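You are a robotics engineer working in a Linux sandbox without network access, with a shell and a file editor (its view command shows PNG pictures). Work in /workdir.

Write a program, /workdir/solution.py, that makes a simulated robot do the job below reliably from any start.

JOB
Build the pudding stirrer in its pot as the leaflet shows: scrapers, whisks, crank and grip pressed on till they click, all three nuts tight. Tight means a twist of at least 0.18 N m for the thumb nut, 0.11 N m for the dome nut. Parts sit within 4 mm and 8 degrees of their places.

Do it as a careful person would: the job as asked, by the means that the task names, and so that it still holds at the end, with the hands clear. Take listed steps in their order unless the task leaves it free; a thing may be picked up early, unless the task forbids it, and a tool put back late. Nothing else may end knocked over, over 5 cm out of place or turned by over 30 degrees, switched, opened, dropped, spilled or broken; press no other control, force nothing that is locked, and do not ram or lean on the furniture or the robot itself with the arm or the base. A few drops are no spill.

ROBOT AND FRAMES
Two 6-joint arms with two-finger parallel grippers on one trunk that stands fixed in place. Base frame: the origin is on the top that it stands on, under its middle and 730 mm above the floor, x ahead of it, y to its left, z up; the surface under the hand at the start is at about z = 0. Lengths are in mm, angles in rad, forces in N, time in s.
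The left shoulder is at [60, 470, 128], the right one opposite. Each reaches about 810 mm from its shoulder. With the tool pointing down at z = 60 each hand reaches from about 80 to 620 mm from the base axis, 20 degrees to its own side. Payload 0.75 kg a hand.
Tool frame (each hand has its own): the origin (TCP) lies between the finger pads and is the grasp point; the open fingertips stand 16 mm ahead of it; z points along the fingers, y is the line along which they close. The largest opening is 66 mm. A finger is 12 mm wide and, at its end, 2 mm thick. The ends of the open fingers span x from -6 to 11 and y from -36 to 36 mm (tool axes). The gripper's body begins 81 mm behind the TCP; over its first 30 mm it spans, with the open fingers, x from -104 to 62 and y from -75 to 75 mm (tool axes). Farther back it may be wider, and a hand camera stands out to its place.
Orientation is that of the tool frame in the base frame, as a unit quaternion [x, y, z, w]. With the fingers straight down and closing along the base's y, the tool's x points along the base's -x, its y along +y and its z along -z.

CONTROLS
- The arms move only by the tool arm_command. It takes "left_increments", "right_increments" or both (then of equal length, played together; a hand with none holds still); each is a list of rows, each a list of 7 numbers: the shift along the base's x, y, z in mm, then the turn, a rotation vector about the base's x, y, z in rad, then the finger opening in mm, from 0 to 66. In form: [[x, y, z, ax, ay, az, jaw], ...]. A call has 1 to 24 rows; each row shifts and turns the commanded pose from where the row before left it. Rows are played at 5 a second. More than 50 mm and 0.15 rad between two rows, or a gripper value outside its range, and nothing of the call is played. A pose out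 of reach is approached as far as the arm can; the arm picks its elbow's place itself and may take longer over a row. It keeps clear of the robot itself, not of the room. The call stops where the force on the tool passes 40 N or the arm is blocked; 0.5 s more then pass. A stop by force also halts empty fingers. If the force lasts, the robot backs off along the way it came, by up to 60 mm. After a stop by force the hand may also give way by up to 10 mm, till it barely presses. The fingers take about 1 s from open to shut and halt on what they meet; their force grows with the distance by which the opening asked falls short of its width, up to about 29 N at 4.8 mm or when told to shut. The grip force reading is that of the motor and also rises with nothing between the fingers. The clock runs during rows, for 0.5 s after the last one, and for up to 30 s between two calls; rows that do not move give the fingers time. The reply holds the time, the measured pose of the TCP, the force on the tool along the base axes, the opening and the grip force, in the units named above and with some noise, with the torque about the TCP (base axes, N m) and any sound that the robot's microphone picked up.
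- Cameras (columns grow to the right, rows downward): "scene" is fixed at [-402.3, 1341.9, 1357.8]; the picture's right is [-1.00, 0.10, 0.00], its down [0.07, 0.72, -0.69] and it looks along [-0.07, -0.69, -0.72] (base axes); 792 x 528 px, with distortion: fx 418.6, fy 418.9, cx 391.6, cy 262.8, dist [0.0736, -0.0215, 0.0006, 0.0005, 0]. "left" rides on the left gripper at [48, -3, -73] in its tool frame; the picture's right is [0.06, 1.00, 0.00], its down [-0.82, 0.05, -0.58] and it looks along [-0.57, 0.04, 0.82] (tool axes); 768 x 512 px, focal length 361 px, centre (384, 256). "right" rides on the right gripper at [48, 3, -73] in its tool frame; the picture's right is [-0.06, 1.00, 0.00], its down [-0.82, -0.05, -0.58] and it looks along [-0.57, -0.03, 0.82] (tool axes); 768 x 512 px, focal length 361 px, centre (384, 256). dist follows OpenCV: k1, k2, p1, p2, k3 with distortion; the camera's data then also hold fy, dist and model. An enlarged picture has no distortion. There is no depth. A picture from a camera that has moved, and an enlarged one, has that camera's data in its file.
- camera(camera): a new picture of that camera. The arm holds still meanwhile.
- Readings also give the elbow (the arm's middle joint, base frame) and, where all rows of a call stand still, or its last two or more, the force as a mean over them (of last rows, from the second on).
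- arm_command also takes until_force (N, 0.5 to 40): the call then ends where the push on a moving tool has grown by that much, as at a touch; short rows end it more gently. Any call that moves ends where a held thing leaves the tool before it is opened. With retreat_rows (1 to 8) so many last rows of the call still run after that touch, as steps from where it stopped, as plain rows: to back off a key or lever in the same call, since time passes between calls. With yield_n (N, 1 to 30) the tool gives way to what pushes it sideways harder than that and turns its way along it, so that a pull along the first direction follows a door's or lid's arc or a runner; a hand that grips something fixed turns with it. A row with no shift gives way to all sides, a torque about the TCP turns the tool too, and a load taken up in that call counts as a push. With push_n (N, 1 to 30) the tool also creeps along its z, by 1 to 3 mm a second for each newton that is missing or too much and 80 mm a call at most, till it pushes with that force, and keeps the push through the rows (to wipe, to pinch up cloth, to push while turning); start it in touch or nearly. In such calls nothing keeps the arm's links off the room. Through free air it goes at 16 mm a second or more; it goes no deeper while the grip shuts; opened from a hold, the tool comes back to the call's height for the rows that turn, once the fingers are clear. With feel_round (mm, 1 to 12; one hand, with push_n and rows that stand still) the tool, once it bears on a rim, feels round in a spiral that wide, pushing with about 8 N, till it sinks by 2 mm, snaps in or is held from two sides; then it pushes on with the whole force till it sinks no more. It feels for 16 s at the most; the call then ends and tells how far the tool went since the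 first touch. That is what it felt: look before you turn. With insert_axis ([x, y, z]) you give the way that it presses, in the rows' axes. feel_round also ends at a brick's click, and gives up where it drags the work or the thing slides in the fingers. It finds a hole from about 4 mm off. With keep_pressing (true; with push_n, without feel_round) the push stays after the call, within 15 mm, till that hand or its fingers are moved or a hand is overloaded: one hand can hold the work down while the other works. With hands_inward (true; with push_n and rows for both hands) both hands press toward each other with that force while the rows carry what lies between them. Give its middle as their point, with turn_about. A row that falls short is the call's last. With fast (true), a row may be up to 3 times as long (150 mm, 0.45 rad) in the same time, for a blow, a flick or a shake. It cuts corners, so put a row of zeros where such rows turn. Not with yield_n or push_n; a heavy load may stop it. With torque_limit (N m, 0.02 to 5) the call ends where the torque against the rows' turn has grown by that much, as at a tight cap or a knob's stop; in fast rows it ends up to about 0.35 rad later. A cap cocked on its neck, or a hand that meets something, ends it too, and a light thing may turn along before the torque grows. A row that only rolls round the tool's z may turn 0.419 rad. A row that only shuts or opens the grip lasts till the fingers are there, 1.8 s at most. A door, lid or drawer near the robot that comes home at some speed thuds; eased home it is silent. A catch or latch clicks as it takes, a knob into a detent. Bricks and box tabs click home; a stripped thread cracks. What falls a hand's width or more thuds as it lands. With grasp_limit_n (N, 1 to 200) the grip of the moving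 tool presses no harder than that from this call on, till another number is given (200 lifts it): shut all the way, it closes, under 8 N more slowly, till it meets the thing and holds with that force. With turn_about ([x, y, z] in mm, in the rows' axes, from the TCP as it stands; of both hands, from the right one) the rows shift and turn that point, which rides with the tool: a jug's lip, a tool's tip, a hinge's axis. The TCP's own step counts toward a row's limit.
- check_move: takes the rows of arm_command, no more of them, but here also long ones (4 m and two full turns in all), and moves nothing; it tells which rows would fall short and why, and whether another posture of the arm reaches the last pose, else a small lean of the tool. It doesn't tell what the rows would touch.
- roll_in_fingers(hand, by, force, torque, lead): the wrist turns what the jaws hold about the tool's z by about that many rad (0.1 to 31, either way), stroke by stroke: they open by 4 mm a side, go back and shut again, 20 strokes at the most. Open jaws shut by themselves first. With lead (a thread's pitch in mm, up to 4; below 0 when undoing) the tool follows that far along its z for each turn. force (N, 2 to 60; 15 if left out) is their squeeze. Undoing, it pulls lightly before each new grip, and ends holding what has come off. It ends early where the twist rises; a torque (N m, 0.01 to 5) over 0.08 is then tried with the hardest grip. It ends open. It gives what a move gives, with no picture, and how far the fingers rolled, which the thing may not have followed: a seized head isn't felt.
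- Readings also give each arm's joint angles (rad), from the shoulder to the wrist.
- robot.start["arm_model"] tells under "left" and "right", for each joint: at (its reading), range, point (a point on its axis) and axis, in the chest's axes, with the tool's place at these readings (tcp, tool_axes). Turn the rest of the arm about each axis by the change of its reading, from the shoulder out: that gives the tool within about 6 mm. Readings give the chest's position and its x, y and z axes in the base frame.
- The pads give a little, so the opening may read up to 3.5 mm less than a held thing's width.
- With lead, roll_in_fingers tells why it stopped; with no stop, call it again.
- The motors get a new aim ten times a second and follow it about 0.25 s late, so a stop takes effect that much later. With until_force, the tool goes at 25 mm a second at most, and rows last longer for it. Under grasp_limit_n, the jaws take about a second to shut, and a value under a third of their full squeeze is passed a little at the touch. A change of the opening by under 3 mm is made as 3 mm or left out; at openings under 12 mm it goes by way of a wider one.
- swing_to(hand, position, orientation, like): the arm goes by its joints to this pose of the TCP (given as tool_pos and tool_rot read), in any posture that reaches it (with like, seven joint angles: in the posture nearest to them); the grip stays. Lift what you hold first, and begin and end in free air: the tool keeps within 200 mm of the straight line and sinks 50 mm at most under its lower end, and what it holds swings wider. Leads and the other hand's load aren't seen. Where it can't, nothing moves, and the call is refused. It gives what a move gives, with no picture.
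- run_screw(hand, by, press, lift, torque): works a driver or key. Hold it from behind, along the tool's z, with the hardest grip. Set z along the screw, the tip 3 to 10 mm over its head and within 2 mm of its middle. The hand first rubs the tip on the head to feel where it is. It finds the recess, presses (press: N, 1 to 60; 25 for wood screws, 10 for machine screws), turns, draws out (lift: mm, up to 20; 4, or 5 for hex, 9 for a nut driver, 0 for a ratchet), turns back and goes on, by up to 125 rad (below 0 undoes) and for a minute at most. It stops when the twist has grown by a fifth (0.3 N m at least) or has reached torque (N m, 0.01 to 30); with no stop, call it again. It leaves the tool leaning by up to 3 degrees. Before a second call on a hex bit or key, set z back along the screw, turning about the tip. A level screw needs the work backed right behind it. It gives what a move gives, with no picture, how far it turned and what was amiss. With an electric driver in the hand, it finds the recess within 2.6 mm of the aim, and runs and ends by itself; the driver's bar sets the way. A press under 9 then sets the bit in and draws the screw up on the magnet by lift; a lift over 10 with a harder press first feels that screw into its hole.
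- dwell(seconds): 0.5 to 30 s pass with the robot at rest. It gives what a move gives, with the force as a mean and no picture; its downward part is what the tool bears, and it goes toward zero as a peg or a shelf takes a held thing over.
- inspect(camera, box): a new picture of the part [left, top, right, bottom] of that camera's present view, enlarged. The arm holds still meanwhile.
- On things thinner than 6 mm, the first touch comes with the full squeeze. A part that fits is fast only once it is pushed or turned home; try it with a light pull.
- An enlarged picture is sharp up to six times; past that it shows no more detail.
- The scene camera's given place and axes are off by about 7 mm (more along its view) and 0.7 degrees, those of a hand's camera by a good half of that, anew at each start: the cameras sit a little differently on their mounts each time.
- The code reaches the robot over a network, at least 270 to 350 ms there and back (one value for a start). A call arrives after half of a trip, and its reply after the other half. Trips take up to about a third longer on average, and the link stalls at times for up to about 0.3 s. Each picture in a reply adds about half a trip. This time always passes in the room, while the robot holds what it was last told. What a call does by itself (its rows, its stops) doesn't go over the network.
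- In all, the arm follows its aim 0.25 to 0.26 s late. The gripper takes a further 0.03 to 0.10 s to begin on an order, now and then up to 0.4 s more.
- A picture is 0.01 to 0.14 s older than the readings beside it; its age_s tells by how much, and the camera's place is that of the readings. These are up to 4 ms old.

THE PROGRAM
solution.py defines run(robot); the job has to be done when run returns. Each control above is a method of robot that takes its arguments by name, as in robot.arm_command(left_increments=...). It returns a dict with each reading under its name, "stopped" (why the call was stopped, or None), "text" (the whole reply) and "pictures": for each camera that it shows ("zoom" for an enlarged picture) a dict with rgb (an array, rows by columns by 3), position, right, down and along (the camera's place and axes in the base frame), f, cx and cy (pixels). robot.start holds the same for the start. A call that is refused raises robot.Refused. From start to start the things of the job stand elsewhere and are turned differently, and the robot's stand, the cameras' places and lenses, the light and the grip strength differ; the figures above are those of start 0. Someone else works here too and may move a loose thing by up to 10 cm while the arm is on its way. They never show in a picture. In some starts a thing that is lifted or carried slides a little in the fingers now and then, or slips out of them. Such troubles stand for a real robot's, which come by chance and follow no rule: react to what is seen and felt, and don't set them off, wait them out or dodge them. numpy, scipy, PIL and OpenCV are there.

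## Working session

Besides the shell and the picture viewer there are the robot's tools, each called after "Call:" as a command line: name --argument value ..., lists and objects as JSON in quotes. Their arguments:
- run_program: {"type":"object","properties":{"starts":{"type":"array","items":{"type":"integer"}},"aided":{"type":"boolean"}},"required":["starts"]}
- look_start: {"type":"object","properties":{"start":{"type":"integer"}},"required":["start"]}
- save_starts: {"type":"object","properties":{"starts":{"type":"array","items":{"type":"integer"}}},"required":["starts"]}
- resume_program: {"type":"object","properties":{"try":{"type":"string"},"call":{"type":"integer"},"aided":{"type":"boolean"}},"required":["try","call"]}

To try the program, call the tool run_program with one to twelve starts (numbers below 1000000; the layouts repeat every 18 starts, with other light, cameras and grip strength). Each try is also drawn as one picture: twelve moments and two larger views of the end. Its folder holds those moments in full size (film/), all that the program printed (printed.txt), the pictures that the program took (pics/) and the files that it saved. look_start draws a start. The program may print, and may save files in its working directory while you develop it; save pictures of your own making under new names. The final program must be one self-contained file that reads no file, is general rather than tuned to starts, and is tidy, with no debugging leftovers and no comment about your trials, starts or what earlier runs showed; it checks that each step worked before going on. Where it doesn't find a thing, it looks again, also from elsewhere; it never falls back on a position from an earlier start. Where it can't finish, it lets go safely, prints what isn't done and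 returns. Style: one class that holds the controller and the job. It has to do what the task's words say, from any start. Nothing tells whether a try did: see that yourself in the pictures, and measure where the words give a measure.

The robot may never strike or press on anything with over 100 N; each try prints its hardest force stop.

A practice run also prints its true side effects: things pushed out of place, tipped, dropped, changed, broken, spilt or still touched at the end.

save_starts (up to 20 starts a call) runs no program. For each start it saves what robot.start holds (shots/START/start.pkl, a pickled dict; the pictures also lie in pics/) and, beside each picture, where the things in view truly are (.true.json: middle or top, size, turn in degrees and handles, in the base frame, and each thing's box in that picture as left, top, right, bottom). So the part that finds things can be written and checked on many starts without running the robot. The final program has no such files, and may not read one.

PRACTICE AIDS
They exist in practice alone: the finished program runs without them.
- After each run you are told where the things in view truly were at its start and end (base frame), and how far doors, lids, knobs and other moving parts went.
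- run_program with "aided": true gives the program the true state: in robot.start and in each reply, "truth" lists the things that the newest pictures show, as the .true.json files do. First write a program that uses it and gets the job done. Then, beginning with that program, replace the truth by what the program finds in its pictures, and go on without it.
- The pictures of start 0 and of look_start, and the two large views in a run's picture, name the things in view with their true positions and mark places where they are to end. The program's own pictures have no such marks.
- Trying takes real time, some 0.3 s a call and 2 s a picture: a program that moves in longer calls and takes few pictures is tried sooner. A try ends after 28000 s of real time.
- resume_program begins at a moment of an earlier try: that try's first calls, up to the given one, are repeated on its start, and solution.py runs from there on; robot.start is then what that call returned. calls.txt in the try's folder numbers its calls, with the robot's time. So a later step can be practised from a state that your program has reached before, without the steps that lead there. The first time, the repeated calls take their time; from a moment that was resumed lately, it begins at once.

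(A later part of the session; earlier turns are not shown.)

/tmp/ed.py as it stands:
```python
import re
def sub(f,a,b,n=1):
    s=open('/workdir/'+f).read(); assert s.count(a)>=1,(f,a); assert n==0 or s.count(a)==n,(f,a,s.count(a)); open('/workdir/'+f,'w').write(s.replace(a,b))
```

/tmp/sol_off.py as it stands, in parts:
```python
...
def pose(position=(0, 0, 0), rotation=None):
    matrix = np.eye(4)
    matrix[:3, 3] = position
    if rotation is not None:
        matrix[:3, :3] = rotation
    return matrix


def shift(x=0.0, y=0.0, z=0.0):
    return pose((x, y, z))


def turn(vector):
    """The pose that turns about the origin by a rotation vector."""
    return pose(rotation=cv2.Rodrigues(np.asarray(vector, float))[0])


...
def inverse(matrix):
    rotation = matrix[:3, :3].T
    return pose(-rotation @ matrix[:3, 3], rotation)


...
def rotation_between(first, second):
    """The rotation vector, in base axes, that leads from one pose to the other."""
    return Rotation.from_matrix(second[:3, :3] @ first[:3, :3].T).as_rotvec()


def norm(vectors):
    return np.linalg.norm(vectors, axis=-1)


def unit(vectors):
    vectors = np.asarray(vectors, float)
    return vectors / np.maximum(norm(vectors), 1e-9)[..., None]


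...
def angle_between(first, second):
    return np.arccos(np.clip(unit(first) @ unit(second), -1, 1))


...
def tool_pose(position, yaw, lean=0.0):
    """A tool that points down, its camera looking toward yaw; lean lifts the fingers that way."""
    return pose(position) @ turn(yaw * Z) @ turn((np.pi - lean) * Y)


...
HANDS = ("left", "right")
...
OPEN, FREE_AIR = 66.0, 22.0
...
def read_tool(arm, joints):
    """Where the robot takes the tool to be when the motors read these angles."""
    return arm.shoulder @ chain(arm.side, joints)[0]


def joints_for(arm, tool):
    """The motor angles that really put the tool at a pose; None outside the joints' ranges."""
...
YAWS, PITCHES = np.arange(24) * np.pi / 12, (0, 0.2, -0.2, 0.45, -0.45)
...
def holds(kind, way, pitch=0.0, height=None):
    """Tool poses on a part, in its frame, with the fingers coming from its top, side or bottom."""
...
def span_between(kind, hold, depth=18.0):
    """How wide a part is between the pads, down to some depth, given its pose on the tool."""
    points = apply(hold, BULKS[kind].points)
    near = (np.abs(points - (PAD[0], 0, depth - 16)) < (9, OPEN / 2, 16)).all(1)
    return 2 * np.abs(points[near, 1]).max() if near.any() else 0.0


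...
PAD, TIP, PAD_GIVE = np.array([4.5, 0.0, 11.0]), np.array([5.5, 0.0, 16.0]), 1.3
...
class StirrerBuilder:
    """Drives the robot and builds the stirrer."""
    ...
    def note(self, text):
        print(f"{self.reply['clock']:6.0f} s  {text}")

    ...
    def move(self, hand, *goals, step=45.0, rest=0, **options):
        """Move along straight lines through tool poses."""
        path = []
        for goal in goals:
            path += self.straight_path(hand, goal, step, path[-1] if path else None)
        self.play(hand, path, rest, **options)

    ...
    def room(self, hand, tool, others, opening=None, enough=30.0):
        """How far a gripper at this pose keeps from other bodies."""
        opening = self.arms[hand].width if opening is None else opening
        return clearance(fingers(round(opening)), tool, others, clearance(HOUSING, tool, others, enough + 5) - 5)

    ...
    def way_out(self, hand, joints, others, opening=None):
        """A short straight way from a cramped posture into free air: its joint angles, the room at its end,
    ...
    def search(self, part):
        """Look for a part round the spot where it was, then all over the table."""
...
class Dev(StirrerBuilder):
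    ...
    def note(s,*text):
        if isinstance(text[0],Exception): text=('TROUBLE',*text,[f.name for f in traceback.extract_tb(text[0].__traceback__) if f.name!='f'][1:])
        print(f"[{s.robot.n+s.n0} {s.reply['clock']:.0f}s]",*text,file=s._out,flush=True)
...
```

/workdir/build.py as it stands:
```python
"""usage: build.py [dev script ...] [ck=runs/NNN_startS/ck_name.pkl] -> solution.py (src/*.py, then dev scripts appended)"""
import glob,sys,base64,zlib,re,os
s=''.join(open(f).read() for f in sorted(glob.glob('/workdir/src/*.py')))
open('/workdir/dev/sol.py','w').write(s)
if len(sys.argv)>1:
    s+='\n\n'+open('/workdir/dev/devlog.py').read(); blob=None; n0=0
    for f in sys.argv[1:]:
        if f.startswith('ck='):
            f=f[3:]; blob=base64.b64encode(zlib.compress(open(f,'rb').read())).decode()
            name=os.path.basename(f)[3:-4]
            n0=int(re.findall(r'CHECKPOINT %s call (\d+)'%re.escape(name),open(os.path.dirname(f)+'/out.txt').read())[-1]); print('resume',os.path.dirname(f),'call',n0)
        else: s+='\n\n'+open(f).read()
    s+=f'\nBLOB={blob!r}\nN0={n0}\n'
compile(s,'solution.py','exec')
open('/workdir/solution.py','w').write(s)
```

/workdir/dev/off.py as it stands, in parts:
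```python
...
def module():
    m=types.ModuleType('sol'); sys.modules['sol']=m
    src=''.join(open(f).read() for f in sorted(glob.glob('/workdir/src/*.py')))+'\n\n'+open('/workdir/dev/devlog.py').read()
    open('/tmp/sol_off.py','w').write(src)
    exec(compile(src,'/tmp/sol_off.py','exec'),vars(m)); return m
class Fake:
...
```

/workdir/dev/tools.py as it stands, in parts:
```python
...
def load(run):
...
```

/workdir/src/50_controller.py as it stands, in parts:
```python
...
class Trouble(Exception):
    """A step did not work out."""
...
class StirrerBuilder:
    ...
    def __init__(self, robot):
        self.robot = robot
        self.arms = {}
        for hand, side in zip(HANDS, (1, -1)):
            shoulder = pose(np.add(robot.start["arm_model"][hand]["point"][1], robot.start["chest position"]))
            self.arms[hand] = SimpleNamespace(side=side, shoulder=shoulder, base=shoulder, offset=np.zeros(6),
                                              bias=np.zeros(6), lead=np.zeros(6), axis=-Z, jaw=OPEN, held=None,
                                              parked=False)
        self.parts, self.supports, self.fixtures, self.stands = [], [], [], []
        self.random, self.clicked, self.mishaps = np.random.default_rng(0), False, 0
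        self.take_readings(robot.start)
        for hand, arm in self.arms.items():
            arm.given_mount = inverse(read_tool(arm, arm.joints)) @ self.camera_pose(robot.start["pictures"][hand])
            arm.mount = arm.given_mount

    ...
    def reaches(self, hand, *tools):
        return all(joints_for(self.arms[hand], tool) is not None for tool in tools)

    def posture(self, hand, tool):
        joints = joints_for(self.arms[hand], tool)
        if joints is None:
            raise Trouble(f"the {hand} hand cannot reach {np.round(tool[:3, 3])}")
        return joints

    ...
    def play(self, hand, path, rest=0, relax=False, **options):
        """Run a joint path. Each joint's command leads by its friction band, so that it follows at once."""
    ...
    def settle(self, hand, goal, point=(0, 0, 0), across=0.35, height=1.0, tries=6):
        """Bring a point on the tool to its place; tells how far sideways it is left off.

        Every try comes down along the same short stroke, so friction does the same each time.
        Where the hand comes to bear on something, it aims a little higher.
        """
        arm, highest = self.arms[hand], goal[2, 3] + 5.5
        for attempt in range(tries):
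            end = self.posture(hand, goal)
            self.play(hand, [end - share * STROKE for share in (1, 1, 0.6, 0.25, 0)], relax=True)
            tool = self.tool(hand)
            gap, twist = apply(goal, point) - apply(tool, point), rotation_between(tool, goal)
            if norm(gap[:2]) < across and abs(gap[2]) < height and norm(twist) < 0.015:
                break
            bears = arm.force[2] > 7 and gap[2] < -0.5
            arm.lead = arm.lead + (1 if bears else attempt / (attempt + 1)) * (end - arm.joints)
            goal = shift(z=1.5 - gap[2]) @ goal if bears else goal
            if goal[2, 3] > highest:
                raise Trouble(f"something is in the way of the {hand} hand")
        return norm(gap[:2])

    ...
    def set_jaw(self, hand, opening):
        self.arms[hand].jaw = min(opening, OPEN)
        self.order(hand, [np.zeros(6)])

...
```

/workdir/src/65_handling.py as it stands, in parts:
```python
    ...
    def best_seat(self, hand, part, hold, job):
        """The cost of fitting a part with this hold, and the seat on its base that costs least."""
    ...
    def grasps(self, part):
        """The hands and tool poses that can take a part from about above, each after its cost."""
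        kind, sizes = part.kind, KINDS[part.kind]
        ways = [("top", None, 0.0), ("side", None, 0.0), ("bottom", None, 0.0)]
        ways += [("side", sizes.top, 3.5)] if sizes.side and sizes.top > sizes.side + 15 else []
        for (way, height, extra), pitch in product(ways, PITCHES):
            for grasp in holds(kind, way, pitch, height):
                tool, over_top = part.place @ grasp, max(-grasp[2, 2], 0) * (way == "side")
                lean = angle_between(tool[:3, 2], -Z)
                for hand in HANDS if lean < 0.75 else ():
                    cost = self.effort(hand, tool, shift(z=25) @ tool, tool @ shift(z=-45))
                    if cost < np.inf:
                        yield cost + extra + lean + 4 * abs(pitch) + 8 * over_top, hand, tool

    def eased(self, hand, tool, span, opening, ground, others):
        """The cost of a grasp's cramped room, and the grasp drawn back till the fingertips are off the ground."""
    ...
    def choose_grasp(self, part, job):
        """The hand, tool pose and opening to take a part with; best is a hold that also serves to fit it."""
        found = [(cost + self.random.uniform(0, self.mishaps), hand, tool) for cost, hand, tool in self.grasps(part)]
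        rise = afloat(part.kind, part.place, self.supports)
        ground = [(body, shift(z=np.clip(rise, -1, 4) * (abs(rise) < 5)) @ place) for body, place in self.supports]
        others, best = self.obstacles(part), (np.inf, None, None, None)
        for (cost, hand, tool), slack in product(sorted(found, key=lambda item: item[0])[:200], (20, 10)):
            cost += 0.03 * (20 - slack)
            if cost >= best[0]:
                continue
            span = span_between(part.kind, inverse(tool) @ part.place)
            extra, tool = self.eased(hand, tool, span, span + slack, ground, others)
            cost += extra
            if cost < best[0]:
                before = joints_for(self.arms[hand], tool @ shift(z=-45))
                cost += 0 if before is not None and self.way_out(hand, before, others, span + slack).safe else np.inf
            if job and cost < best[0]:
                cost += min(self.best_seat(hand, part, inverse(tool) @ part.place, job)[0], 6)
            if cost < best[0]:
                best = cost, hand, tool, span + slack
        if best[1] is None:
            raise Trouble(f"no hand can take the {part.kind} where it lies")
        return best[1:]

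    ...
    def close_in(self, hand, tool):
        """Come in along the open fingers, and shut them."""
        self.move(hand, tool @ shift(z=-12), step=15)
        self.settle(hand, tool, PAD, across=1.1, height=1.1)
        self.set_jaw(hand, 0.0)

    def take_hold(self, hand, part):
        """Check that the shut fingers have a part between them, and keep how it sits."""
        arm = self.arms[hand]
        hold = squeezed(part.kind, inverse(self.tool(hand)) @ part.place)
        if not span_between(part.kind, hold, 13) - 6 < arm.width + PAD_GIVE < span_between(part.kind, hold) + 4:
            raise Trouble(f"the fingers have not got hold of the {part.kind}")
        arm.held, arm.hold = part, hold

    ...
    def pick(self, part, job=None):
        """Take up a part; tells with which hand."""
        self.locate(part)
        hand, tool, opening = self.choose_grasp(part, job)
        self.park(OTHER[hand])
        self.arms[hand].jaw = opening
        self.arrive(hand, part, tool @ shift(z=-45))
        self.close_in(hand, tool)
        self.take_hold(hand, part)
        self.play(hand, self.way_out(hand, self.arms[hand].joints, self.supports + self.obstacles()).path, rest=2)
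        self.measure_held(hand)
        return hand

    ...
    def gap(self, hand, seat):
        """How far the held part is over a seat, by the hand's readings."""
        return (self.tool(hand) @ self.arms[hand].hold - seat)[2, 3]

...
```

```bash
cd /workdir && cat dev/trace.py | head -30; sed -n '/STEP 3/,$p' runs/045_start207/out.txt | grep -v "fit " | cut -c1-220 | head -50; python3 dev/trace.py runs/045_start207 s3 0 248 254 left | cut -c1-220
```

```text
"""trace.py run ck n0 first last hand: tool poses of calls"""
import sys; sys.path.insert(0,'/workdir/dev')
from off import *
run,ck,n0,a,c,h=sys.argv[1:7]; n0,a,c=int(n0),int(a),int(c)
b,m,L=at(run,ck)
for i in range(a,c+1):
    n,kw,r,_=L[i-n0]
    if 'left_joint angles' not in r: print(i,n); continue
    b.take_readings(r); T=b.tool(h); rows=np.array(kw.get(h+'_increments',[[0]*7]))
    print(i,len(rows),rows[:,:6].sum(0),rows[-1,6],'| tcp',T[:3,3],'ax',T[:3,2],'j6 %.2f'%b.arms[h].joints[5],'w',b.arms[h].width,'F',b.arms[h].force,'T',r[h+'_ft_torque'],(r['stopped'] or '')[:40])
[234 525s] === STEP 3 scraper
[248 559s]     close scraper [84, 85, 86] 0.67 at [232.02 505.96   8.26] d [-0.01  0.01  0.02] col 0.22 tilt 90.1 yaw 11.4
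[248 559s]   choose_grasp scraper . -> (left,T[235.4 488.8 21.1],54.00) lean 0 
[252 568s]   settle left T[235.4 488.8 21.1] [ 4.5  0.  11. ] -> 0.74  
[253 570s] TROUBLE stopped in row 1 (left hand): the force on the tool passed its limit at 40 N (the readings are from after the stop); the commanded pose is now the measured one ['put_on', 'fetch', 'pick', 'close_in', '
[256 576s]   draw_back -> None  
[272 620s]     close scraper [91, 92, 93] 0.68 at [228.84 504.44   8.66] d [-1.13 -0.27  0.16] col 0.23 tilt 90.0 yaw 12.6
[272 620s]   choose_grasp scraper . -> (left,T[230.5 496.1 21.8],54.00) lean 1 
[282 642s]   settle left T[230.5 496.1 21.8] [ 4.5  0.  11. ] -> 3.75  
[283 644s]   take_hold left scraper -> None w 0.0 span 0.0 
[284 646s] TROUBLE the scraper has slipped out of the fingers ['put_on', 'fetch', 'pick', 'play', 'order']
[287 655s]   draw_back -> None  
[303 700s]     close scraper [98, 99, 100] 0.69 at [228.98 504.5    8.81] d [-1.25 -0.39  0.37] col 0.21 tilt 90.1 yaw 12.6
[303 700s]   choose_grasp scraper . -> (left,T[230.5 496.1 22. ],54.00) lean 1 
[313 722s]   settle left T[230.5 496.1 22. ] [ 4.5  0.  11. ] -> 5.49  
[314 724s]   take_hold left scraper -> None w 0.0 span 0.0 
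[315 727s] TROUBLE the scraper has slipped out of the fingers ['put_on', 'fetch', 'pick', 'play', 'order']
[318 736s]   draw_back -> None  
[334 780s]     close scraper [105, 106, 107] 0.68 at [228.88 504.57   8.92] d [-0.99 -0.21  0.27] col 0.22 tilt 90.1 yaw 12.7
[341 796s]     close scraper [108, 109, 110] 0.67 at [228.98 504.23   8.68] d [0. 0. 0.] col 0.19 tilt 90.1 yaw 12.7
[341 796s]   choose_grasp scraper . -> (left,T[232.5 487.1 21.9],54.00) lean 2 
[351 818s]   settle left T[232.5 487.1 21.9] [ 4.5  0.  11. ] -> 3.01  
[352 820s]   take_hold left scraper -> None w 0.0 span 0.0 
[353 822s] TROUBLE the scraper has slipped out of the fingers ['put_on', 'fetch', 'pick', 'play', 'order']
[356 829s]   draw_back -> None  
[372 874s]     close scraper [115, 116, 117] 0.69 at [228.75 504.55   8.44] d [-1.39 -0.39  0.05] col 0.21 tilt 90.0 yaw 12.6
[379 889s]     close scraper [118, 119, 120] 0.66 at [229.11 504.15   8.42] d [ 0.   -0.01  0.  ] col 0.18 tilt 90.0 yaw 12.7
[379 889s]   choose_grasp scraper . -> (left,T[230.6 495.8 21.7],54.00) lean 2 
[388 904s]   settle left T[230.6 495.8 21.7] [ 4.5  0.  11. ] -> 4.06  
[389 905s]   take_hold left scraper -> None w 0.0 span 0.0 
[390 908s] TROUBLE the scraper has slipped out of the fingers ['put_on', 'fetch', 'pick', 'play', 'order']
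[393 917s]   draw_back -> None  
[393 917s] Traceback (most recent call last):
  File "solution.py", line 2385, in run_steps
    checkpoint(b,f's{k}'); t=time.time(); b.note('=== STEP',k,name); step(); b.step=k+1; b.note('done %.0fs real, cpu %.0f'%(time.time()-t,time.process_time()))
                                                                     ~~~~^^
  File "solution.py", line 2215, in <lambda>
    yield "scraper", lambda: self.fit("scraper", paddle, tangs, self.clip_on, loose=14.0)
                             ~~~~~~~~^^^^^^^^^^^^^^^^^^^^^^^^^^^^^^^^^^^^^^^^^^^^^^^^^^^^
  File "solution.py", line 2200, in fit
    self.insist(self.put_on, part, SimpleNamespace(base=base, seats=seats, method=method, guide=guide or base, loose=loose))
    ~~~~~~~~~~~^^^^^^^^^^^^^^^^^^^^^^^^^^^^^^^^^^^^^^^^^^^^^^^^^^^^^^^^^^^^^^^^^^^^^^^^^^^^^^^^^^^^^^^^^^^^^^^^^^^^^^^^^^^^^
  File "solution.py", line 2192, in insist
    raise Trouble("it went wrong too often")
<run_path>.Trouble: it went wrong too often

[393 917s]   draw_back -> None  
[394 917s] TRUTH [('pot', 220, -16, 52, -94, 0), ('paddle', 220, -18, 66, -94, 0), ('scraper', 229, 475, 7, 13, 90), ('whisk', 330, 309, 41, -90, 0), ('scraper', 216, -78, 38, 86, 0)]
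248 inspect
249 10 [  5.29 -36.96 -84.89   0.31   0.12  -0.13] 54.000000000000014 | tcp [234.06 488.93  64.33] ax [-0.01  0.   -1.  ] j6 -1.49 w 53.3 F [0.1 0.6 4.3] T [-0.08, 0.24, 0.01] 
250 inspect
251 3 [  0.69  -0.5  -31.     0.    -0.01   0.01] 54.000000000000014 | tcp [235.24 489.1   34.76] ax [ 0.    0.01 -1.  ] j6 -1.49 w 53.3 F [0.9 0.4 4. ] T [0.01, 0.23, -0.05] 
252 6 [ -0.24   0.7  -13.56   0.    -0.     0.  ] 54.000000000000014 | tcp [235.98 488.46  20.59] ax [ 0.01 -0.   -1.  ] j6 -1.50 w 53.6 F [-3.1 -0.2 18.1] T [0.02, 0.71, -0.03] 
253 1 [0. 0. 0. 0. 0. 0.] 0.0 | tcp [236.23 488.44  20.87] ax [ 0.02  0.01 -1.  ] j6 -1.49 w 38.9 F [ 0.8 -0.5 -2.7] T [0.11, -0.08, -0.09] stopped in row 1 (left hand): the force 
254 1 [0. 0. 0. 0. 0. 0.] 48.9 | tcp [233.93 488.37  20.63] ax [ 0.01  0.   -1.  ] j6 -1.49 w 49.2 F [-2.2  1.2  1.4] T [0.0, -0.16, 0.03] 
```

```bash
cd /workdir && cat > dev/t27.py <<'EOF'
def run(robot):
    b=Dev(robot); 
    for hand in HANDS[:1]:
        arm=b.arms[hand]
        b.move(hand, tool_pose((330,470*arm.side,200),0), rest=1)
        cur=read_tool(arm,arm.joints)
        for z in (20,):
          for lean in (0,0.3,-0.3):
            for yaw in (0,0.8,1.57,2.3,-0.8,-1.57,-2.3):
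                goal=lambda r: pose(arm.shoulder[:3,3]*(1,1,0)+(r,0,z))@turn(-lean*Y)@tool_pose((0,0,0),yaw)
                seq=[goal(r) for r in range(280,99,-10)]; rows=[]; c=cur
                for g in seq:
                    rows.append([*(g-c)[:3,3].tolist(),*rotation_between(c,g).tolist(),54.0]); c=g
                r=robot.check_move(**{hand+'_increments':rows})
                b.note(z,lean,yaw,{k:v for k,v in r.items() if k not in('pictures','truth')})
EOF
python3 build.py dev/t27.py
```

```text
(no output)
```

Call:
run_program --starts '[207]' --aided true

```text
start 207: the program ran to its end; ended at 10 s after 22 calls; force stops 0; side effects: none; picture: runs/047_start207/film.png
truly, at the start (base frame, mm): stirring pot middle [404.0, 7.0, 52.0], turned -90.0 degrees; stirrer paddle middle [435.0, 290.0, 71.0], turned -45.0 degrees; half lid middle [420.0, -274.0, 22.0], turned 0.0 degrees; half lid middle [507.0, -418.0, 22.0], turned -150.0 degrees; wooden bridge middle [365.0, -190.0, 24.0], turned 0.0 degrees; shaft bush middle [167.0, -397.0, 11.0], turned 96.0 degrees; pot scraper middle [232.0, 476.0, 7.0], turned 12.0 degrees; whisk cage middle [330.0, 310.0, 41.0], turned -90.0 degrees; thumb nut middle [330.0, 230.0, 17.0], turned -90.0 degrees; pot scraper middle [248.0, 273.0, 17.0], turned 80.0 degrees; whisk cage middle [190.0, 422.0, 17.0], turned 142.0 degrees; thumb nut middle [192.0, 246.0, 7.0], turned 66.0 degrees; stirrer crank middle [295.0, -288.0, 27.0], turned -90.0 degrees; dome nut middle [244.0, -416.0, 20.0], turned 102.0 degrees; wooden grip middle [249.0, -245.0, 23.0], turned -27.0 degrees; paddle board middle [365.0, 310.0, 5.0], turned -90.0 degrees
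truly, at the end (base frame, mm): stirring pot middle [404.0, 7.0, 52.0], turned -90.0 degrees; stirrer paddle middle [435.0, 290.0, 71.0], turned -45.0 degrees; half lid middle [420.0, -274.0, 22.0], turned 0.0 degrees; half lid middle [507.0, -418.0, 22.0], turned -150.0 degrees; wooden bridge middle [365.0, -190.0, 24.0], turned 0.0 degrees; shaft bush middle [167.0, -397.0, 11.0], turned 96.0 degrees; pot scraper middle [232.0, 476.0, 7.0], turned 12.0 degrees; whisk cage middle [330.0, 310.0, 41.0], turned -90.0 degrees; thumb nut middle [330.0, 230.0, 17.0], turned -90.0 degrees; pot scraper middle [248.0, 273.0, 17.0], turned 80.0 degrees; whisk cage middle [190.0, 422.0, 17.0], turned 142.0 degrees; thumb nut middle [192.0, 246.0, 7.0], turned 66.0 degrees; stirrer crank middle [295.0, -288.0, 27.0], turned -90.0 degrees; dome nut middle [244.0, -416.0, 20.0], turned 102.0 degrees; wooden grip middle [249.0, -245.0, 23.0], turned -27.0 degrees; paddle board middle [365.0, 310.0, 5.0], turned -90.0 degrees
```

```bash
cd /workdir && cut -c1-700 runs/047_start207/out.txt | head -8
```

```text
[1 2s] 20 0 0 {'stopped': None, 'text': "left hand would fall short: row 16, 17, 18, 19 (row 16: the arm would meet the robot's body; short by 10.0 mm and 0.0 rad; no clear posture reaches the last pose from here)", 'left hand would fall short': "row 16, 17, 18, 19 (row 16: the arm would meet the robot's body; short by 10.0 mm and 0.0 rad; no clear posture reaches the last pose from here)"}
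[1 2s] 20 0 0.8 {'stopped': None, 'text': "left hand would fall short: row 12, 13, 14, 15, 16, 17, 18, 19 (row 12: the arm would meet the robot's body; short by 5.0 mm and 0.0 rad; no clear posture reaches the last pose from here)", 'left hand would fall short': "row 12, 13, 14, 15, 16, 17, 18, 19 (row 12: the arm would meet the robot's body; short by 5.0 mm and 0.0 rad; no clear posture reaches the last pose from here)"}
[1 2s] 20 0 1.57 {'stopped': None, 'text': "left hand would fall short: row 13, 14, 15, 16, 17, 18, 19 (row 13: the arm would meet the robot's body; short by 12.0 mm and 0.0 rad; no clear posture reaches the last pose from here)", 'left hand would fall short': "row 13, 14, 15, 16, 17, 18, 19 (row 13: the arm would meet the robot's body; short by 12.0 mm and 0.0 rad; no clear posture reaches the last pose from here)"}
[1 2s] 20 0 2.3 {'stopped': None, 'text': "left hand would fall short: row 13, 14, 15, 16, 17, 18, 19 (row 13: the arm would meet the robot's body; short by 11.0 mm and 0.0 rad; no clear posture reaches the last pose from here)", 'left hand would fall short': "row 13, 14, 15, 16, 17, 18, 19 (row 13: the arm would meet the robot's body; short by 11.0 mm and 0.0 rad; no clear posture reaches the last pose from here)"}
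[1 2s] 20 0 -0.8 {'stopped': None, 'text': "left hand would fall short: row 12, 13, 14, 15, 16, 17, 18, 19 (row 12: the arm would meet the robot's body; short by 4.0 mm and 0.0 rad; no clear posture reaches the last pose from here)", 'left hand would fall short': "row 12, 13, 14, 15, 16, 17, 18, 19 (row 12: the arm would meet the robot's body; short by 4.0 mm and 0.0 rad; no clear posture reaches the last pose from here)"}
[1 2s] 20 0 -1.57 {'stopped': None, 'text': "left hand would fall short: row 13, 14, 15, 16, 17, 18, 19 (row 13: the arm would meet the robot's body; short by 12.0 mm and 0.0 rad; no clear posture reaches the last pose from here)", 'left hand would fall short': "row 13, 14, 15, 16, 17, 18, 19 (row 13: the arm would meet the robot's body; short by 12.0 mm and 0.0 rad; no clear posture reaches the last pose from here)"}
[1 2s] 20 0 -2.3 {'stopped': None, 'text': "left hand would fall short: row 12, 13, 14, 15, 16, 17, 18, 19 (row 12: the arm would meet the robot's body; short by 4.0 mm and 0.0 rad; no clear posture reaches the last pose from here)", 'left hand would fall short': "row 12, 13, 14, 15, 16, 17, 18, 19 (row 12: the arm would meet the robot's body; short by 4.0 mm and 0.0 rad; no clear posture reaches the last pose from here)"}
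[1 2s] 20 0.3 0 {'stopped': None, 'text': "left hand would fall short: row 10, 11, 12, 13, 14, 15, 16, 17, 18, 19 (row 10: the arm would meet the robot's body; short by 4.0 mm and 0.0 rad; no clear posture reaches the last pose from here)", 'left hand would fall short': "row 10, 11, 12, 13, 14, 15, 16, 17, 18, 19 (row 10: the arm would meet the robot's body; short by 4.0 mm and 0.0 rad; no clear posture reaches the last pose from here)"}
```

```bash
cd /workdir && python3 - <<'EOF'
import re,sys
sys.path.insert(0,'dev')
from off import *
m=module(); L,_=load('runs/047_start207'); b=m.StirrerBuilder(Fake(L[0][2])); arm=b.arms['left']
foot=[(m.ARM_FOOT,m.shift(*arm.shoulder[:2,3]))]
for l in open('runs/047_start207/out.txt'):
    t=l.split(); z,lean,yaw=map(float,t[2:5]); g=re.search(r'\(row (\d+): ([^;]*); short by (\S+)',l)
    if not g: print(l[:100]); continue
    r=290-10*int(g[1]); r2=r+float(g[3])
    T=m.pose(arm.shoulder[:3,3]*(1,1,0)+(r+5,0,z))@m.turn(-lean*m.Y)@m.tool_pose((0,0,0),yaw)
    print(lean,yaw,'first short r',r,'+',g[3],g[2],'room %.0f'%b.room('left',T,foot,54,enough=80), 'j',m.joints_for(arm,T))
EOF
```

```text
0.0 0.0 first short r 130 + 10.0 the arm would meet the robot's body room 3 j None
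0.0 0.8 first short r 170 + 5.0 the arm would meet the robot's body room 22 j [ 0.   -0.32  2.67 -0.    0.79  0.8 ]
0.0 1.57 first short r 160 + 12.0 the arm would meet the robot's body room 17 j [ 0.   -0.36  2.7  -0.    0.79  1.57]
0.0 2.3 first short r 160 + 11.0 the arm would meet the robot's body room 14 j [ 0.   -0.36  2.7  -0.    0.79  2.3 ]
0.0 -0.8 first short r 170 + 4.0 the arm would meet the robot's body room 22 j [-0.   -0.32  2.67  0.    0.79 -0.8 ]
0.0 -1.57 first short r 160 + 12.0 the arm would meet the robot's body room 17 j [-0.   -0.36  2.7   0.    0.79 -1.57]
0.0 -2.3 first short r 170 + 4.0 the arm would meet the robot's body room 22 j [-0.   -0.32  2.67  0.    0.79 -2.3 ]
0.3 0.0 first short r 190 + 4.0 the arm would meet the robot's body room 31 j None
0.3 0.8 first short r 190 + 8.0 the arm would meet the robot's body room 16 j None
0.3 1.57 first short r 200 + 9.0 the arm would meet the robot's body room 27 j None
0.3 2.3 first short r 190 + 5.0 the arm would meet the robot's body room 15 j None
0.3 -0.8 first short r 190 + 5.0 the arm would meet the robot's body room 15 j None
0.3 -1.57 first short r 200 + 9.0 the arm would meet the robot's body room 27 j None
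0.3 -2.3 first short r 190 + 9.0 the arm would meet the robot's body room 15 j None
-0.3 0.0 first short r 120 + 4.0 the arm would meet the robot's body room 12 j [-0.   -0.25  2.66 -0.    1.03 -0.  ]
-0.3 0.8 first short r 150 + 7.0 the arm would meet the robot's body room 18 j [ 0.   -0.15  2.56 -0.    1.03  0.8 ]
-0.3 1.57 first short r 150 + 6.0 the arm would meet the robot's body room 18 j [ 0.   -0.15  2.56 -0.    1.03  1.57]
-0.3 2.3 first short r 150 + 4.0 the arm would meet the robot's body room 21 j [ 0.   -0.15  2.56 -0.    1.03  2.3 ]
-0.3 -0.8 first short r 150 + 5.0 the arm would meet the robot's body room 19 j [-0.   -0.15  2.56  0.    1.03 -0.8 ]
-0.3 -1.57 first short r 150 + 6.0 the arm would meet the robot's body room 18 j [-0.   -0.15  2.56  0.    1.03 -1.57]
-0.3 -2.3 first short r 150 + 5.0 the arm would meet the robot's body room 21 j [-0.   -0.15  2.56  0.    1.03 -2.3 ]
```

```bash
cd /workdir && cat > /tmp/e2.py <<'EOF'
import sys; sys.path.insert(0,'/tmp')
from ed import sub
f='src/50_controller.py'
sub(f,'''            if norm(gap[:2]) < across and abs(gap[2]) < height and norm(twist) < 0.015:
                break
            bears = arm.force[2] > 7 and gap[2] < -0.5
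''','''            if norm(gap[:2]) < across and abs(gap[2]) < height and norm(twist) < 0.015 and arm.force[2] < 10:
                break
            bears = arm.force[2] > (7 if gap[2] < -0.5 else 10)
''')
sub(f,'''goal = shift(z=1.5 - gap[2]) @ goal if bears else goal''','''goal = shift(z=1.5 - min(gap[2], 0)) @ goal if bears else goal''')
sub(f,'''        self.parts, self.supports, self.fixtures, self.stands = [], [], [], []
''','''        self.parts, self.supports, self.fixtures, self.stands, self.failed_grasps = [], [], [], [], []
''')
sub(f,'''    def posture(self, hand, tool):
''','''    def permits(self, hand, tool):
        """Whether the robot, which keeps its hands well off its own body, would let a hand go to a pose."""
        arm = self.arms[hand]
        goal = pose(4 * unit((arm.base - tool)[:3, 3] * (1, 1, 0))) @ read_tool(arm, self.posture(hand, tool))
        stops = [read_tool(arm, arm.joints + arm.lead), shift(z=80) @ goal, goal]
        rows = [np.r_[(end - start)[:3, 3], rotation_between(start, end), OPEN].tolist()
                for start, end in zip(stops, stops[1:])]
        return "no clear posture" not in self.robot.check_move(**{hand + "_increments": rows})["text"]

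    def posture(self, hand, tool):
''')
f='src/65_handling.py'
sub(f,'''        """The hands and tool poses that can take a part from about above, each after its cost."""
''','''        """The hands and tool poses that can take a part from about above, each after its cost.

        Near an arm's foot, the fingers may also come down beside the part's middle and draw it in as they shut.
        """
''')
sub(f,'''        for (way, height, extra), pitch in product(ways, PITCHES):
            for grasp in holds(kind, way, pitch, height):
                tool, over_top = part.place @ grasp, max(-grasp[2, 2], 0) * (way == "side")
                lean = angle_between(tool[:3, 2], -Z)
''','''        near_foot = min(norm((part.place - arm.base)[:2, 3]) for arm in self.arms.values()) < 215
        for (way, height, extra), pitch, aside in product(ways, PITCHES, (0, 10, -10) if near_foot else (0,)):
            for grasp in holds(kind, way, pitch, height):
                tool, over_top = part.place @ grasp @ shift(y=aside), max(-grasp[2, 2], 0) * (way == "side")
                lean = angle_between(tool[:3, 2], -Z)
''')
sub(f,'''                        yield cost + extra + lean + 4 * abs(pitch) + 8 * over_top, hand, tool
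''','''                        yield cost + extra + lean + 4 * abs(pitch) + 8 * over_top + 0.3 * abs(aside), hand, tool
''')
sub(f,'''            extra, tool = self.eased(hand, tool, span, span + slack, ground, others)
            cost += extra
            if cost < best[0]:
                before = joints_for(self.arms[hand], tool @ shift(z=-45))
                cost += 0 if before is not None and self.way_out(hand, before, others, span + slack).safe else np.inf
            if job and cost < best[0]:
                cost += min(self.best_seat(hand, part, inverse(tool) @ part.place, job)[0], 6)
            if cost < best[0]:
                best = cost, hand, tool, span + slack
''','''            opening = min(span + slack, OPEN)
            extra, tool = self.eased(hand, tool, span, opening, ground, others)
            cost += extra + 3 * sum(norm((tool - failed)[:3, 3]) < 8 and norm(rotation_between(tool, failed)) < 0.15
                                    for failed in self.failed_grasps)
            if cost < best[0]:
                before = joints_for(self.arms[hand], tool @ shift(z=-45))
                free = before is not None and self.way_out(hand, before, others, opening).safe
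                cost += 0 if free and self.reaches(hand, tool) else np.inf
            if job and cost < best[0]:
                cost += min(self.best_seat(hand, part, inverse(tool) @ part.place, job)[0], 6)
            if cost < best[0] and not self.permits(hand, tool):
                cost += 12
            if cost < best[0]:
                best = cost, hand, tool, opening
''')
sub(f,'''        self.settle(hand, tool, PAD, across=1.1, height=1.1)
        self.set_jaw(hand, 0.0)
''','''        self.settle(hand, tool, PAD, across=1.1, height=1.1)
        if norm((tool - self.tool(hand))[:3, 3]) > 8:
            raise Trouble(f"the {hand} hand stops short")
        self.set_jaw(hand, 0.0)
''')
sub(f,'''        if not span_between(part.kind, hold, 13) - 6 < arm.width + PAD_GIVE < span_between(part.kind, hold) + 4:
''','''        least, most = max(span_between(part.kind, hold, 13) - 6, 4), span_between(part.kind, hold) + 4
        if not least < arm.width + PAD_GIVE < most:
''')
sub(f,'''        self.close_in(hand, tool)
        self.take_hold(hand, part)
        self.play(''','''        self.failed_grasps.append(tool)
        self.close_in(hand, tool)
        self.take_hold(hand, part)
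        self.failed_grasps.pop()
        self.play(''')
EOF
python3 /tmp/e2.py; sed -n '/STEP 10/,/STEP 12/p' runs/045_start202/out.txt | grep -v "fit \|close " | cut -c1-250 | head -70
```

```text
[871 2037s] === STEP 10 lid
[898 2105s]   choose_grasp lid . -> (right,T[ 404.6 -416.8  38. ],41.99) lean 0 
[902 2116s]   settle right T[ 404.6 -416.8  38. ] [ 4.5  0.  11. ] -> 0.28  
[903 2117s]   take_hold right lid -> None w 20.7 span 22.0 
[905 2119s]   fetch lid . -> (right,T[ 0.  1. 74.5]) lean 1 
[914 2138s]   settle right T[227.1 -25.1 117.8] [50.53 11.25 27.28] -> 0.46  
[916 2140s]   lower right T[175.3 -26.9 74.7] -> -0.92 [ 0.01 -0.47 -0.92] [] 
[917 2140s]   sits_right lid T[175.3 -26.9 74.7] 4.50 -> True [ 0.76  0.02 -0.99] 
[925 2157s]   sits_right lid T[175.3 -26.9 74.7] 2.00 -> True [ 0.2   0.24 -0.31] 
[925 2157s] done 65s real, cpu 111
[925 2157s] CHECKPOINT s11 call 925
[925 2157s] === STEP 11 lid
[938 2192s]   choose_grasp lid . -> (right,T[ 418.8 -283.9  37.7],41.98) lean 1 
[960 2241s]   search lid -> None  
[960 2241s] TROUBLE the lid has been moved ['put_on', 'fetch', 'pick', 'arrive']
[961 2246s]   draw_back -> None  
[975 2282s]   choose_grasp lid . -> (right,T[ 390.8 -370.  38.3],41.98) lean 0 
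[982 2298s]   settle right T[ 390.8 -370.  38.3] [ 4.5  0.  11. ] -> 0.65  
[983 2300s]   take_hold right lid -> None w 20.7 span 22.0 
[985 2302s]   fetch lid . -> (right,T[-0. -1. 74.5]) lean 1 
[993 2320s]   settle right T[120.5 -31. 116.7] [47.53 22.58 27.14] -> 0.45  
[996 2324s]   lower right T[173.5 -26.5 74.3] -> 3.54 [ 1.77 -3.39  3.54] ['stopped in row 2 (right hand): the force on the tool changed by as much as '] 
[998 2343s]   feel_home right T[173.5 -26.5 74.3] 8 -> 1.26 [ 2.28 -9.04  1.26] [] 
[999 2343s]   sits_right lid T[173.5 -26.5 74.3] 4.50 -> False [-10.24   0.34  -4.33] 
[999 2343s] TROUBLE the lid does not go down onto the rim ['put_on', 'lay_on_rim']
[1004 2359s]   lower right T[ 359.5 -338.2  10. ] 6.00 -> 0.32 [-0.71 -0.94  0.32] ['stopped in row 2 (right hand): the force on the tool changed by as much as '] 
[1006 2362s]   set_down right right -> None  
[1007 2366s]   draw_back -> None  
[1021 2401s]   choose_grasp lid . -> (right,T[ 402.9 -318.8  38.3],41.98) lean 0 
[1025 2411s]   settle right T[ 402.9 -318.8  38.3] [ 4.5  0.  11. ] -> 0.39  
[1026 2413s]   take_hold right lid -> None w 20.7 span 22.0 
[1028 2415s]   fetch lid . -> (right,T[-0. -1. 74.5]) lean 1 
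[1034 2429s]   settle right T[122.6 -29.5 116.1] [45.33 22.4  26.47] -> 0.36  
[1037 2434s]   lower right T[173.5 -26.2 74.2] -> 3.82 [ 0.9  -1.36  3.82] ['stopped in row 2 (right hand): the force on the tool changed by as much as '] 
[1039 2452s]   feel_home right T[173.5 -26.2 74.2] 8 -> -1.47 [ 2.41  3.36 -1.47] [] 
[1040 2452s]   sits_right lid T[173.5 -26.2 74.2] 4.50 -> False [ 0.78 -0.47 -3.9 ] 
[1040 2452s] TROUBLE the lid does not go down onto the rim ['put_on', 'lay_on_rim']
[1042 2463s]   draw_back -> None  
[1048 2478s]   fetch lid . -> (right,T[-0. -1. 74.5]) lean 2 
[1055 2496s]   settle right T[123.7 -30.7 119.1] [43.08 23.83 28.31] -> 0.58  
[1058 2499s]   lower right T[173.6 -27.8 76.2] -> 0.39 [-0.16 -0.44  0.39] [] 
[1059 2499s]   sits_right lid T[173.6 -27.8 76.2] 4.50 -> True [-0.92  0.38 -1.17] 
[1074 2532s]   sits_right lid T[173.5 -26.5 74. ] 2.00 -> True [-1.07 -2.48  0.33] 
[1074 2532s] done 206s real, cpu 122
[1074 2532s] CHECKPOINT s12 call 1074
[1074 2532s] === STEP 12 crank
```

```bash
cd /workdir && sed -n '/STEP 7/,/STEP 8/p' runs/045_start201/out.txt | grep -v "fit [^b]\|fit bridge\|close " | cut -c1-220 | head -90
```

```text
[422 949s] === STEP 7 bush
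[442 997s]     fit bush [146, 147, 148] 0.83 at [ 338.45 -528.47    2.25] d [-0.16  0.65  3.68] r [ 1.   0.2 -3.9] tilt 0.2 yaw 176.0
[442 997s]   choose_grasp bush . -> (right,T[ 342.8 -528.5  30.1],52.00) lean 0 
[444 1005s]     fit bush [149] 0.86 at [ 338.9  -528.25    1.32] d [ 0.48  0.22 -0.93] r [-0.1  0.1 -0. ] tilt 0.1 yaw -0.7
[447 1011s]   settle right T[ 342.8 -528.5  30.1] [ 4.5  0.  11. ] -> 0.65  
[448 1013s]   take_hold right bush -> None w 29.6 span 32.0 
[450 1015s]     fit bush [150] 0.50 at [ 342.74 -527.75   27.66] d [-1.25  0.46  1.18] r [  0.4 -17.3   0.9] tilt 17.8 yaw -1.8
[450 1015s]   fetch bush . -> (right,T[0. 0. 1.]) lean 18 
[453 1022s]     fit bush [152] 0.52 at [199.81 -20.82 135.41] d [-0.   -0.04 -0.14] r [ 0.2 -0.4  0.5] tilt 2.7 yaw -85.6
[455 1027s]   settle right T[197.3 -25.5 157. ] [-0.39  0.26 27.27] -> 0.40  
[456 1027s]     fit bush [153] 0.53 at [197.5  -17.52 130.06] d [-0.11 -0.1   0.08] r [ 0.1 -0.5  0.3] tilt 0.6 yaw -85.8
[456 1027s]     fit bush [153] 0.52 at [197.61 -17.35 130.18] d [ 0.   -0.01 -0.  ] r [-0.  0. -0.] tilt 0.7 yaw -85.6
[458 1031s]   lower right T[198. -17.6 102.9] -> 24.47 [-1.45 -2.69 24.47] ['stopped in row 3 (right hand): the force on the tool changed by as much as '] 
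[459 1043s]   feel_home right T[198. -17.6 102.9] 8 -> 5.82 [ 0.51 -0.6   5.82] ['the right tool went since the first touch: [0.2, 1.1, -6.9]', 'stopped in row 6 (right hand): it sank and bears again, or is held from two
[459 1043s] TROUBLE the bush does not go down onto its seat ['put_on', 'centre_shaft', 'slide_down']
[460 1049s]   draw_back -> None  
[466 1063s]   fetch bush . -> (right,T[0. 0. 1.]) lean 18 
[469 1069s]     fit bush [158] 0.54 at [199.94 -20.3  136.6 ] d [-0.77 -0.04 -0.56] r [ 0.2 -3.1  0.8] tilt 5.2 yaw -85.6
[471 1074s]   settle right T[198.1 -23.9 157.2] [-1.7   0.13 26.52] -> 0.54  
[472 1074s]     fit bush [159] 0.54 at [197.98 -16.95 132.27] d [-0.62 -0.03  0.12] r [ 0.1 -4.   0.4] tilt 4.1 yaw -85.8
[472 1074s]     fit bush [159] 0.54 at [197.89 -15.7  132.58] d [-0.  0.  0.] r [ 0. -0.  0.] tilt 0.5 yaw -85.3
[477 1083s]   lower right T[198.9 -16.3 103.8] -> 8.74 [-0.99 -2.66  8.74] ['stopped in row 2 (right hand): the force on the tool changed by as much as '] 
[478 1094s]   feel_home right T[198.9 -16.3 103.8] 8 -> 1.79 [-0.41  0.56  1.79] ['the right tool went since the first touch: [0.0, 1.5, -6.6]', 'stopped in row 6 (right hand): it sank and bears again, or is held from tw
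[480 1098s]   settle right T[201.4 -20.7 122.2] -> 1.16  
[482 1101s]   lower right T[201.5 -12.8 81.8] -> 15.58 [-2.83 -1.31 15.58] ['stopped in row 3 (right hand): the force on the tool changed by as much as '] 
[483 1108s]   feel_home right T[201.5 -12.8 81.8] 8 -> 4.94 [-0.67 -3.49  4.94] ['the right tool went since the first touch: [2.1, -2.9, -9.6]', 'stopped in row 6 (right hand): it sank and bears again, or is held from tw
[483 1108s] TROUBLE the bush does not go down onto its seat ['put_on', 'centre_shaft', 'slide_down']
[488 1124s]   lower right T[ 310. -125.  0.] 6.00 -> -0.19 [-1.56 -0.01 -0.19] ['stopped in row 2 (right hand): the force on the tool changed by as much as '] 
[490 1127s]   set_down right right -> None  
[491 1131s]   draw_back -> None  
[503 1159s]     fit bush [163, 164, 165] 0.81 at [ 307.85 -124.79    0.73] d [-0.65  0.27  0.92] r [ -0.4  -0.4 -11.9] tilt 0.3 yaw -14.2
[503 1159s]   choose_grasp bush . -> (right,T[ 310.3 -120.9  28.5],52.00) lean 0 
[505 1166s]     fit bush [166] 0.84 at [ 307.82 -124.39    0.17] d [-0.04  0.4  -0.56] r [ 0.  -0.1  0. ] tilt 0.3 yaw 146.6
[507 1170s]   settle right T[ 310.3 -120.9  28.5] [ 4.5  0.  11. ] -> 0.17  
[508 1171s]   take_hold right bush -> None w 30.8 span 32.0 
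[510 1174s]     fit bush [167] 0.75 at [ 308.63 -122.56   39.8 ] d [-0.03  0.33  1.27] r [ 0.1 -0.2 -0.1] tilt 0.4 yaw 146.7
[510 1174s]   fetch bush . -> (right,T[0. 0. 1.]) lean 0 
[513 1178s]     fit bush [169] 0.75 at [197.9  -14.29 142.82] d [ 0.08 -0.01  0.01] r [ 0.3  0.3 -0.1] tilt 0.7 yaw -175.1
[519 1192s]   settle right T[196.9 -14.4 157.9] [ 2.95  0.26 26.9 ] -> 0.08  
[520 1192s]     fit bush [170] 0.74 at [196.71 -17.03 130.29] d [ 0.02  0.02 -0.02] r [-0.   0.  -0.1] tilt 0.9 yaw -175.0
[520 1192s]     fit bush [170] 0.75 at [196.72 -17.01 130.28] d [ 0.  0. -0.] r [-0.  0. -0.] tilt 0.9 yaw -175.1
[521 1195s]   lower right T[197.7 -17.4 103. ] -> -1.45 [ 1.85  0.04 -1.45] [] 
[523 1199s]   settle right T[200.2 -10.9 122.9] -> 0.55  
[526 1204s]   lower right T[200.4 -13.9 81. ] -> 0.19 [-0.82 -0.47  0.19] ['stopped in row 1 (right hand): the force on the tool changed by as much as '] 
[534 1218s]     fit bush [171, 172, 173] 0.71 at [199.34 -14.2   80.95] d [-0.2   0.09 -0.27] r [0.5 0.3 3.4] tilt 0.3 yaw -172.0
[534 1218s]   sits_right bush T[200.4 -13.9 81. ] 2.00 -> True [ 1.09  0.2  -0.06] 
[534 1218s] done 185s real, cpu 85
[534 1218s] CHECKPOINT s8 call 534
[534 1218s] === STEP 8 thumb nut
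```

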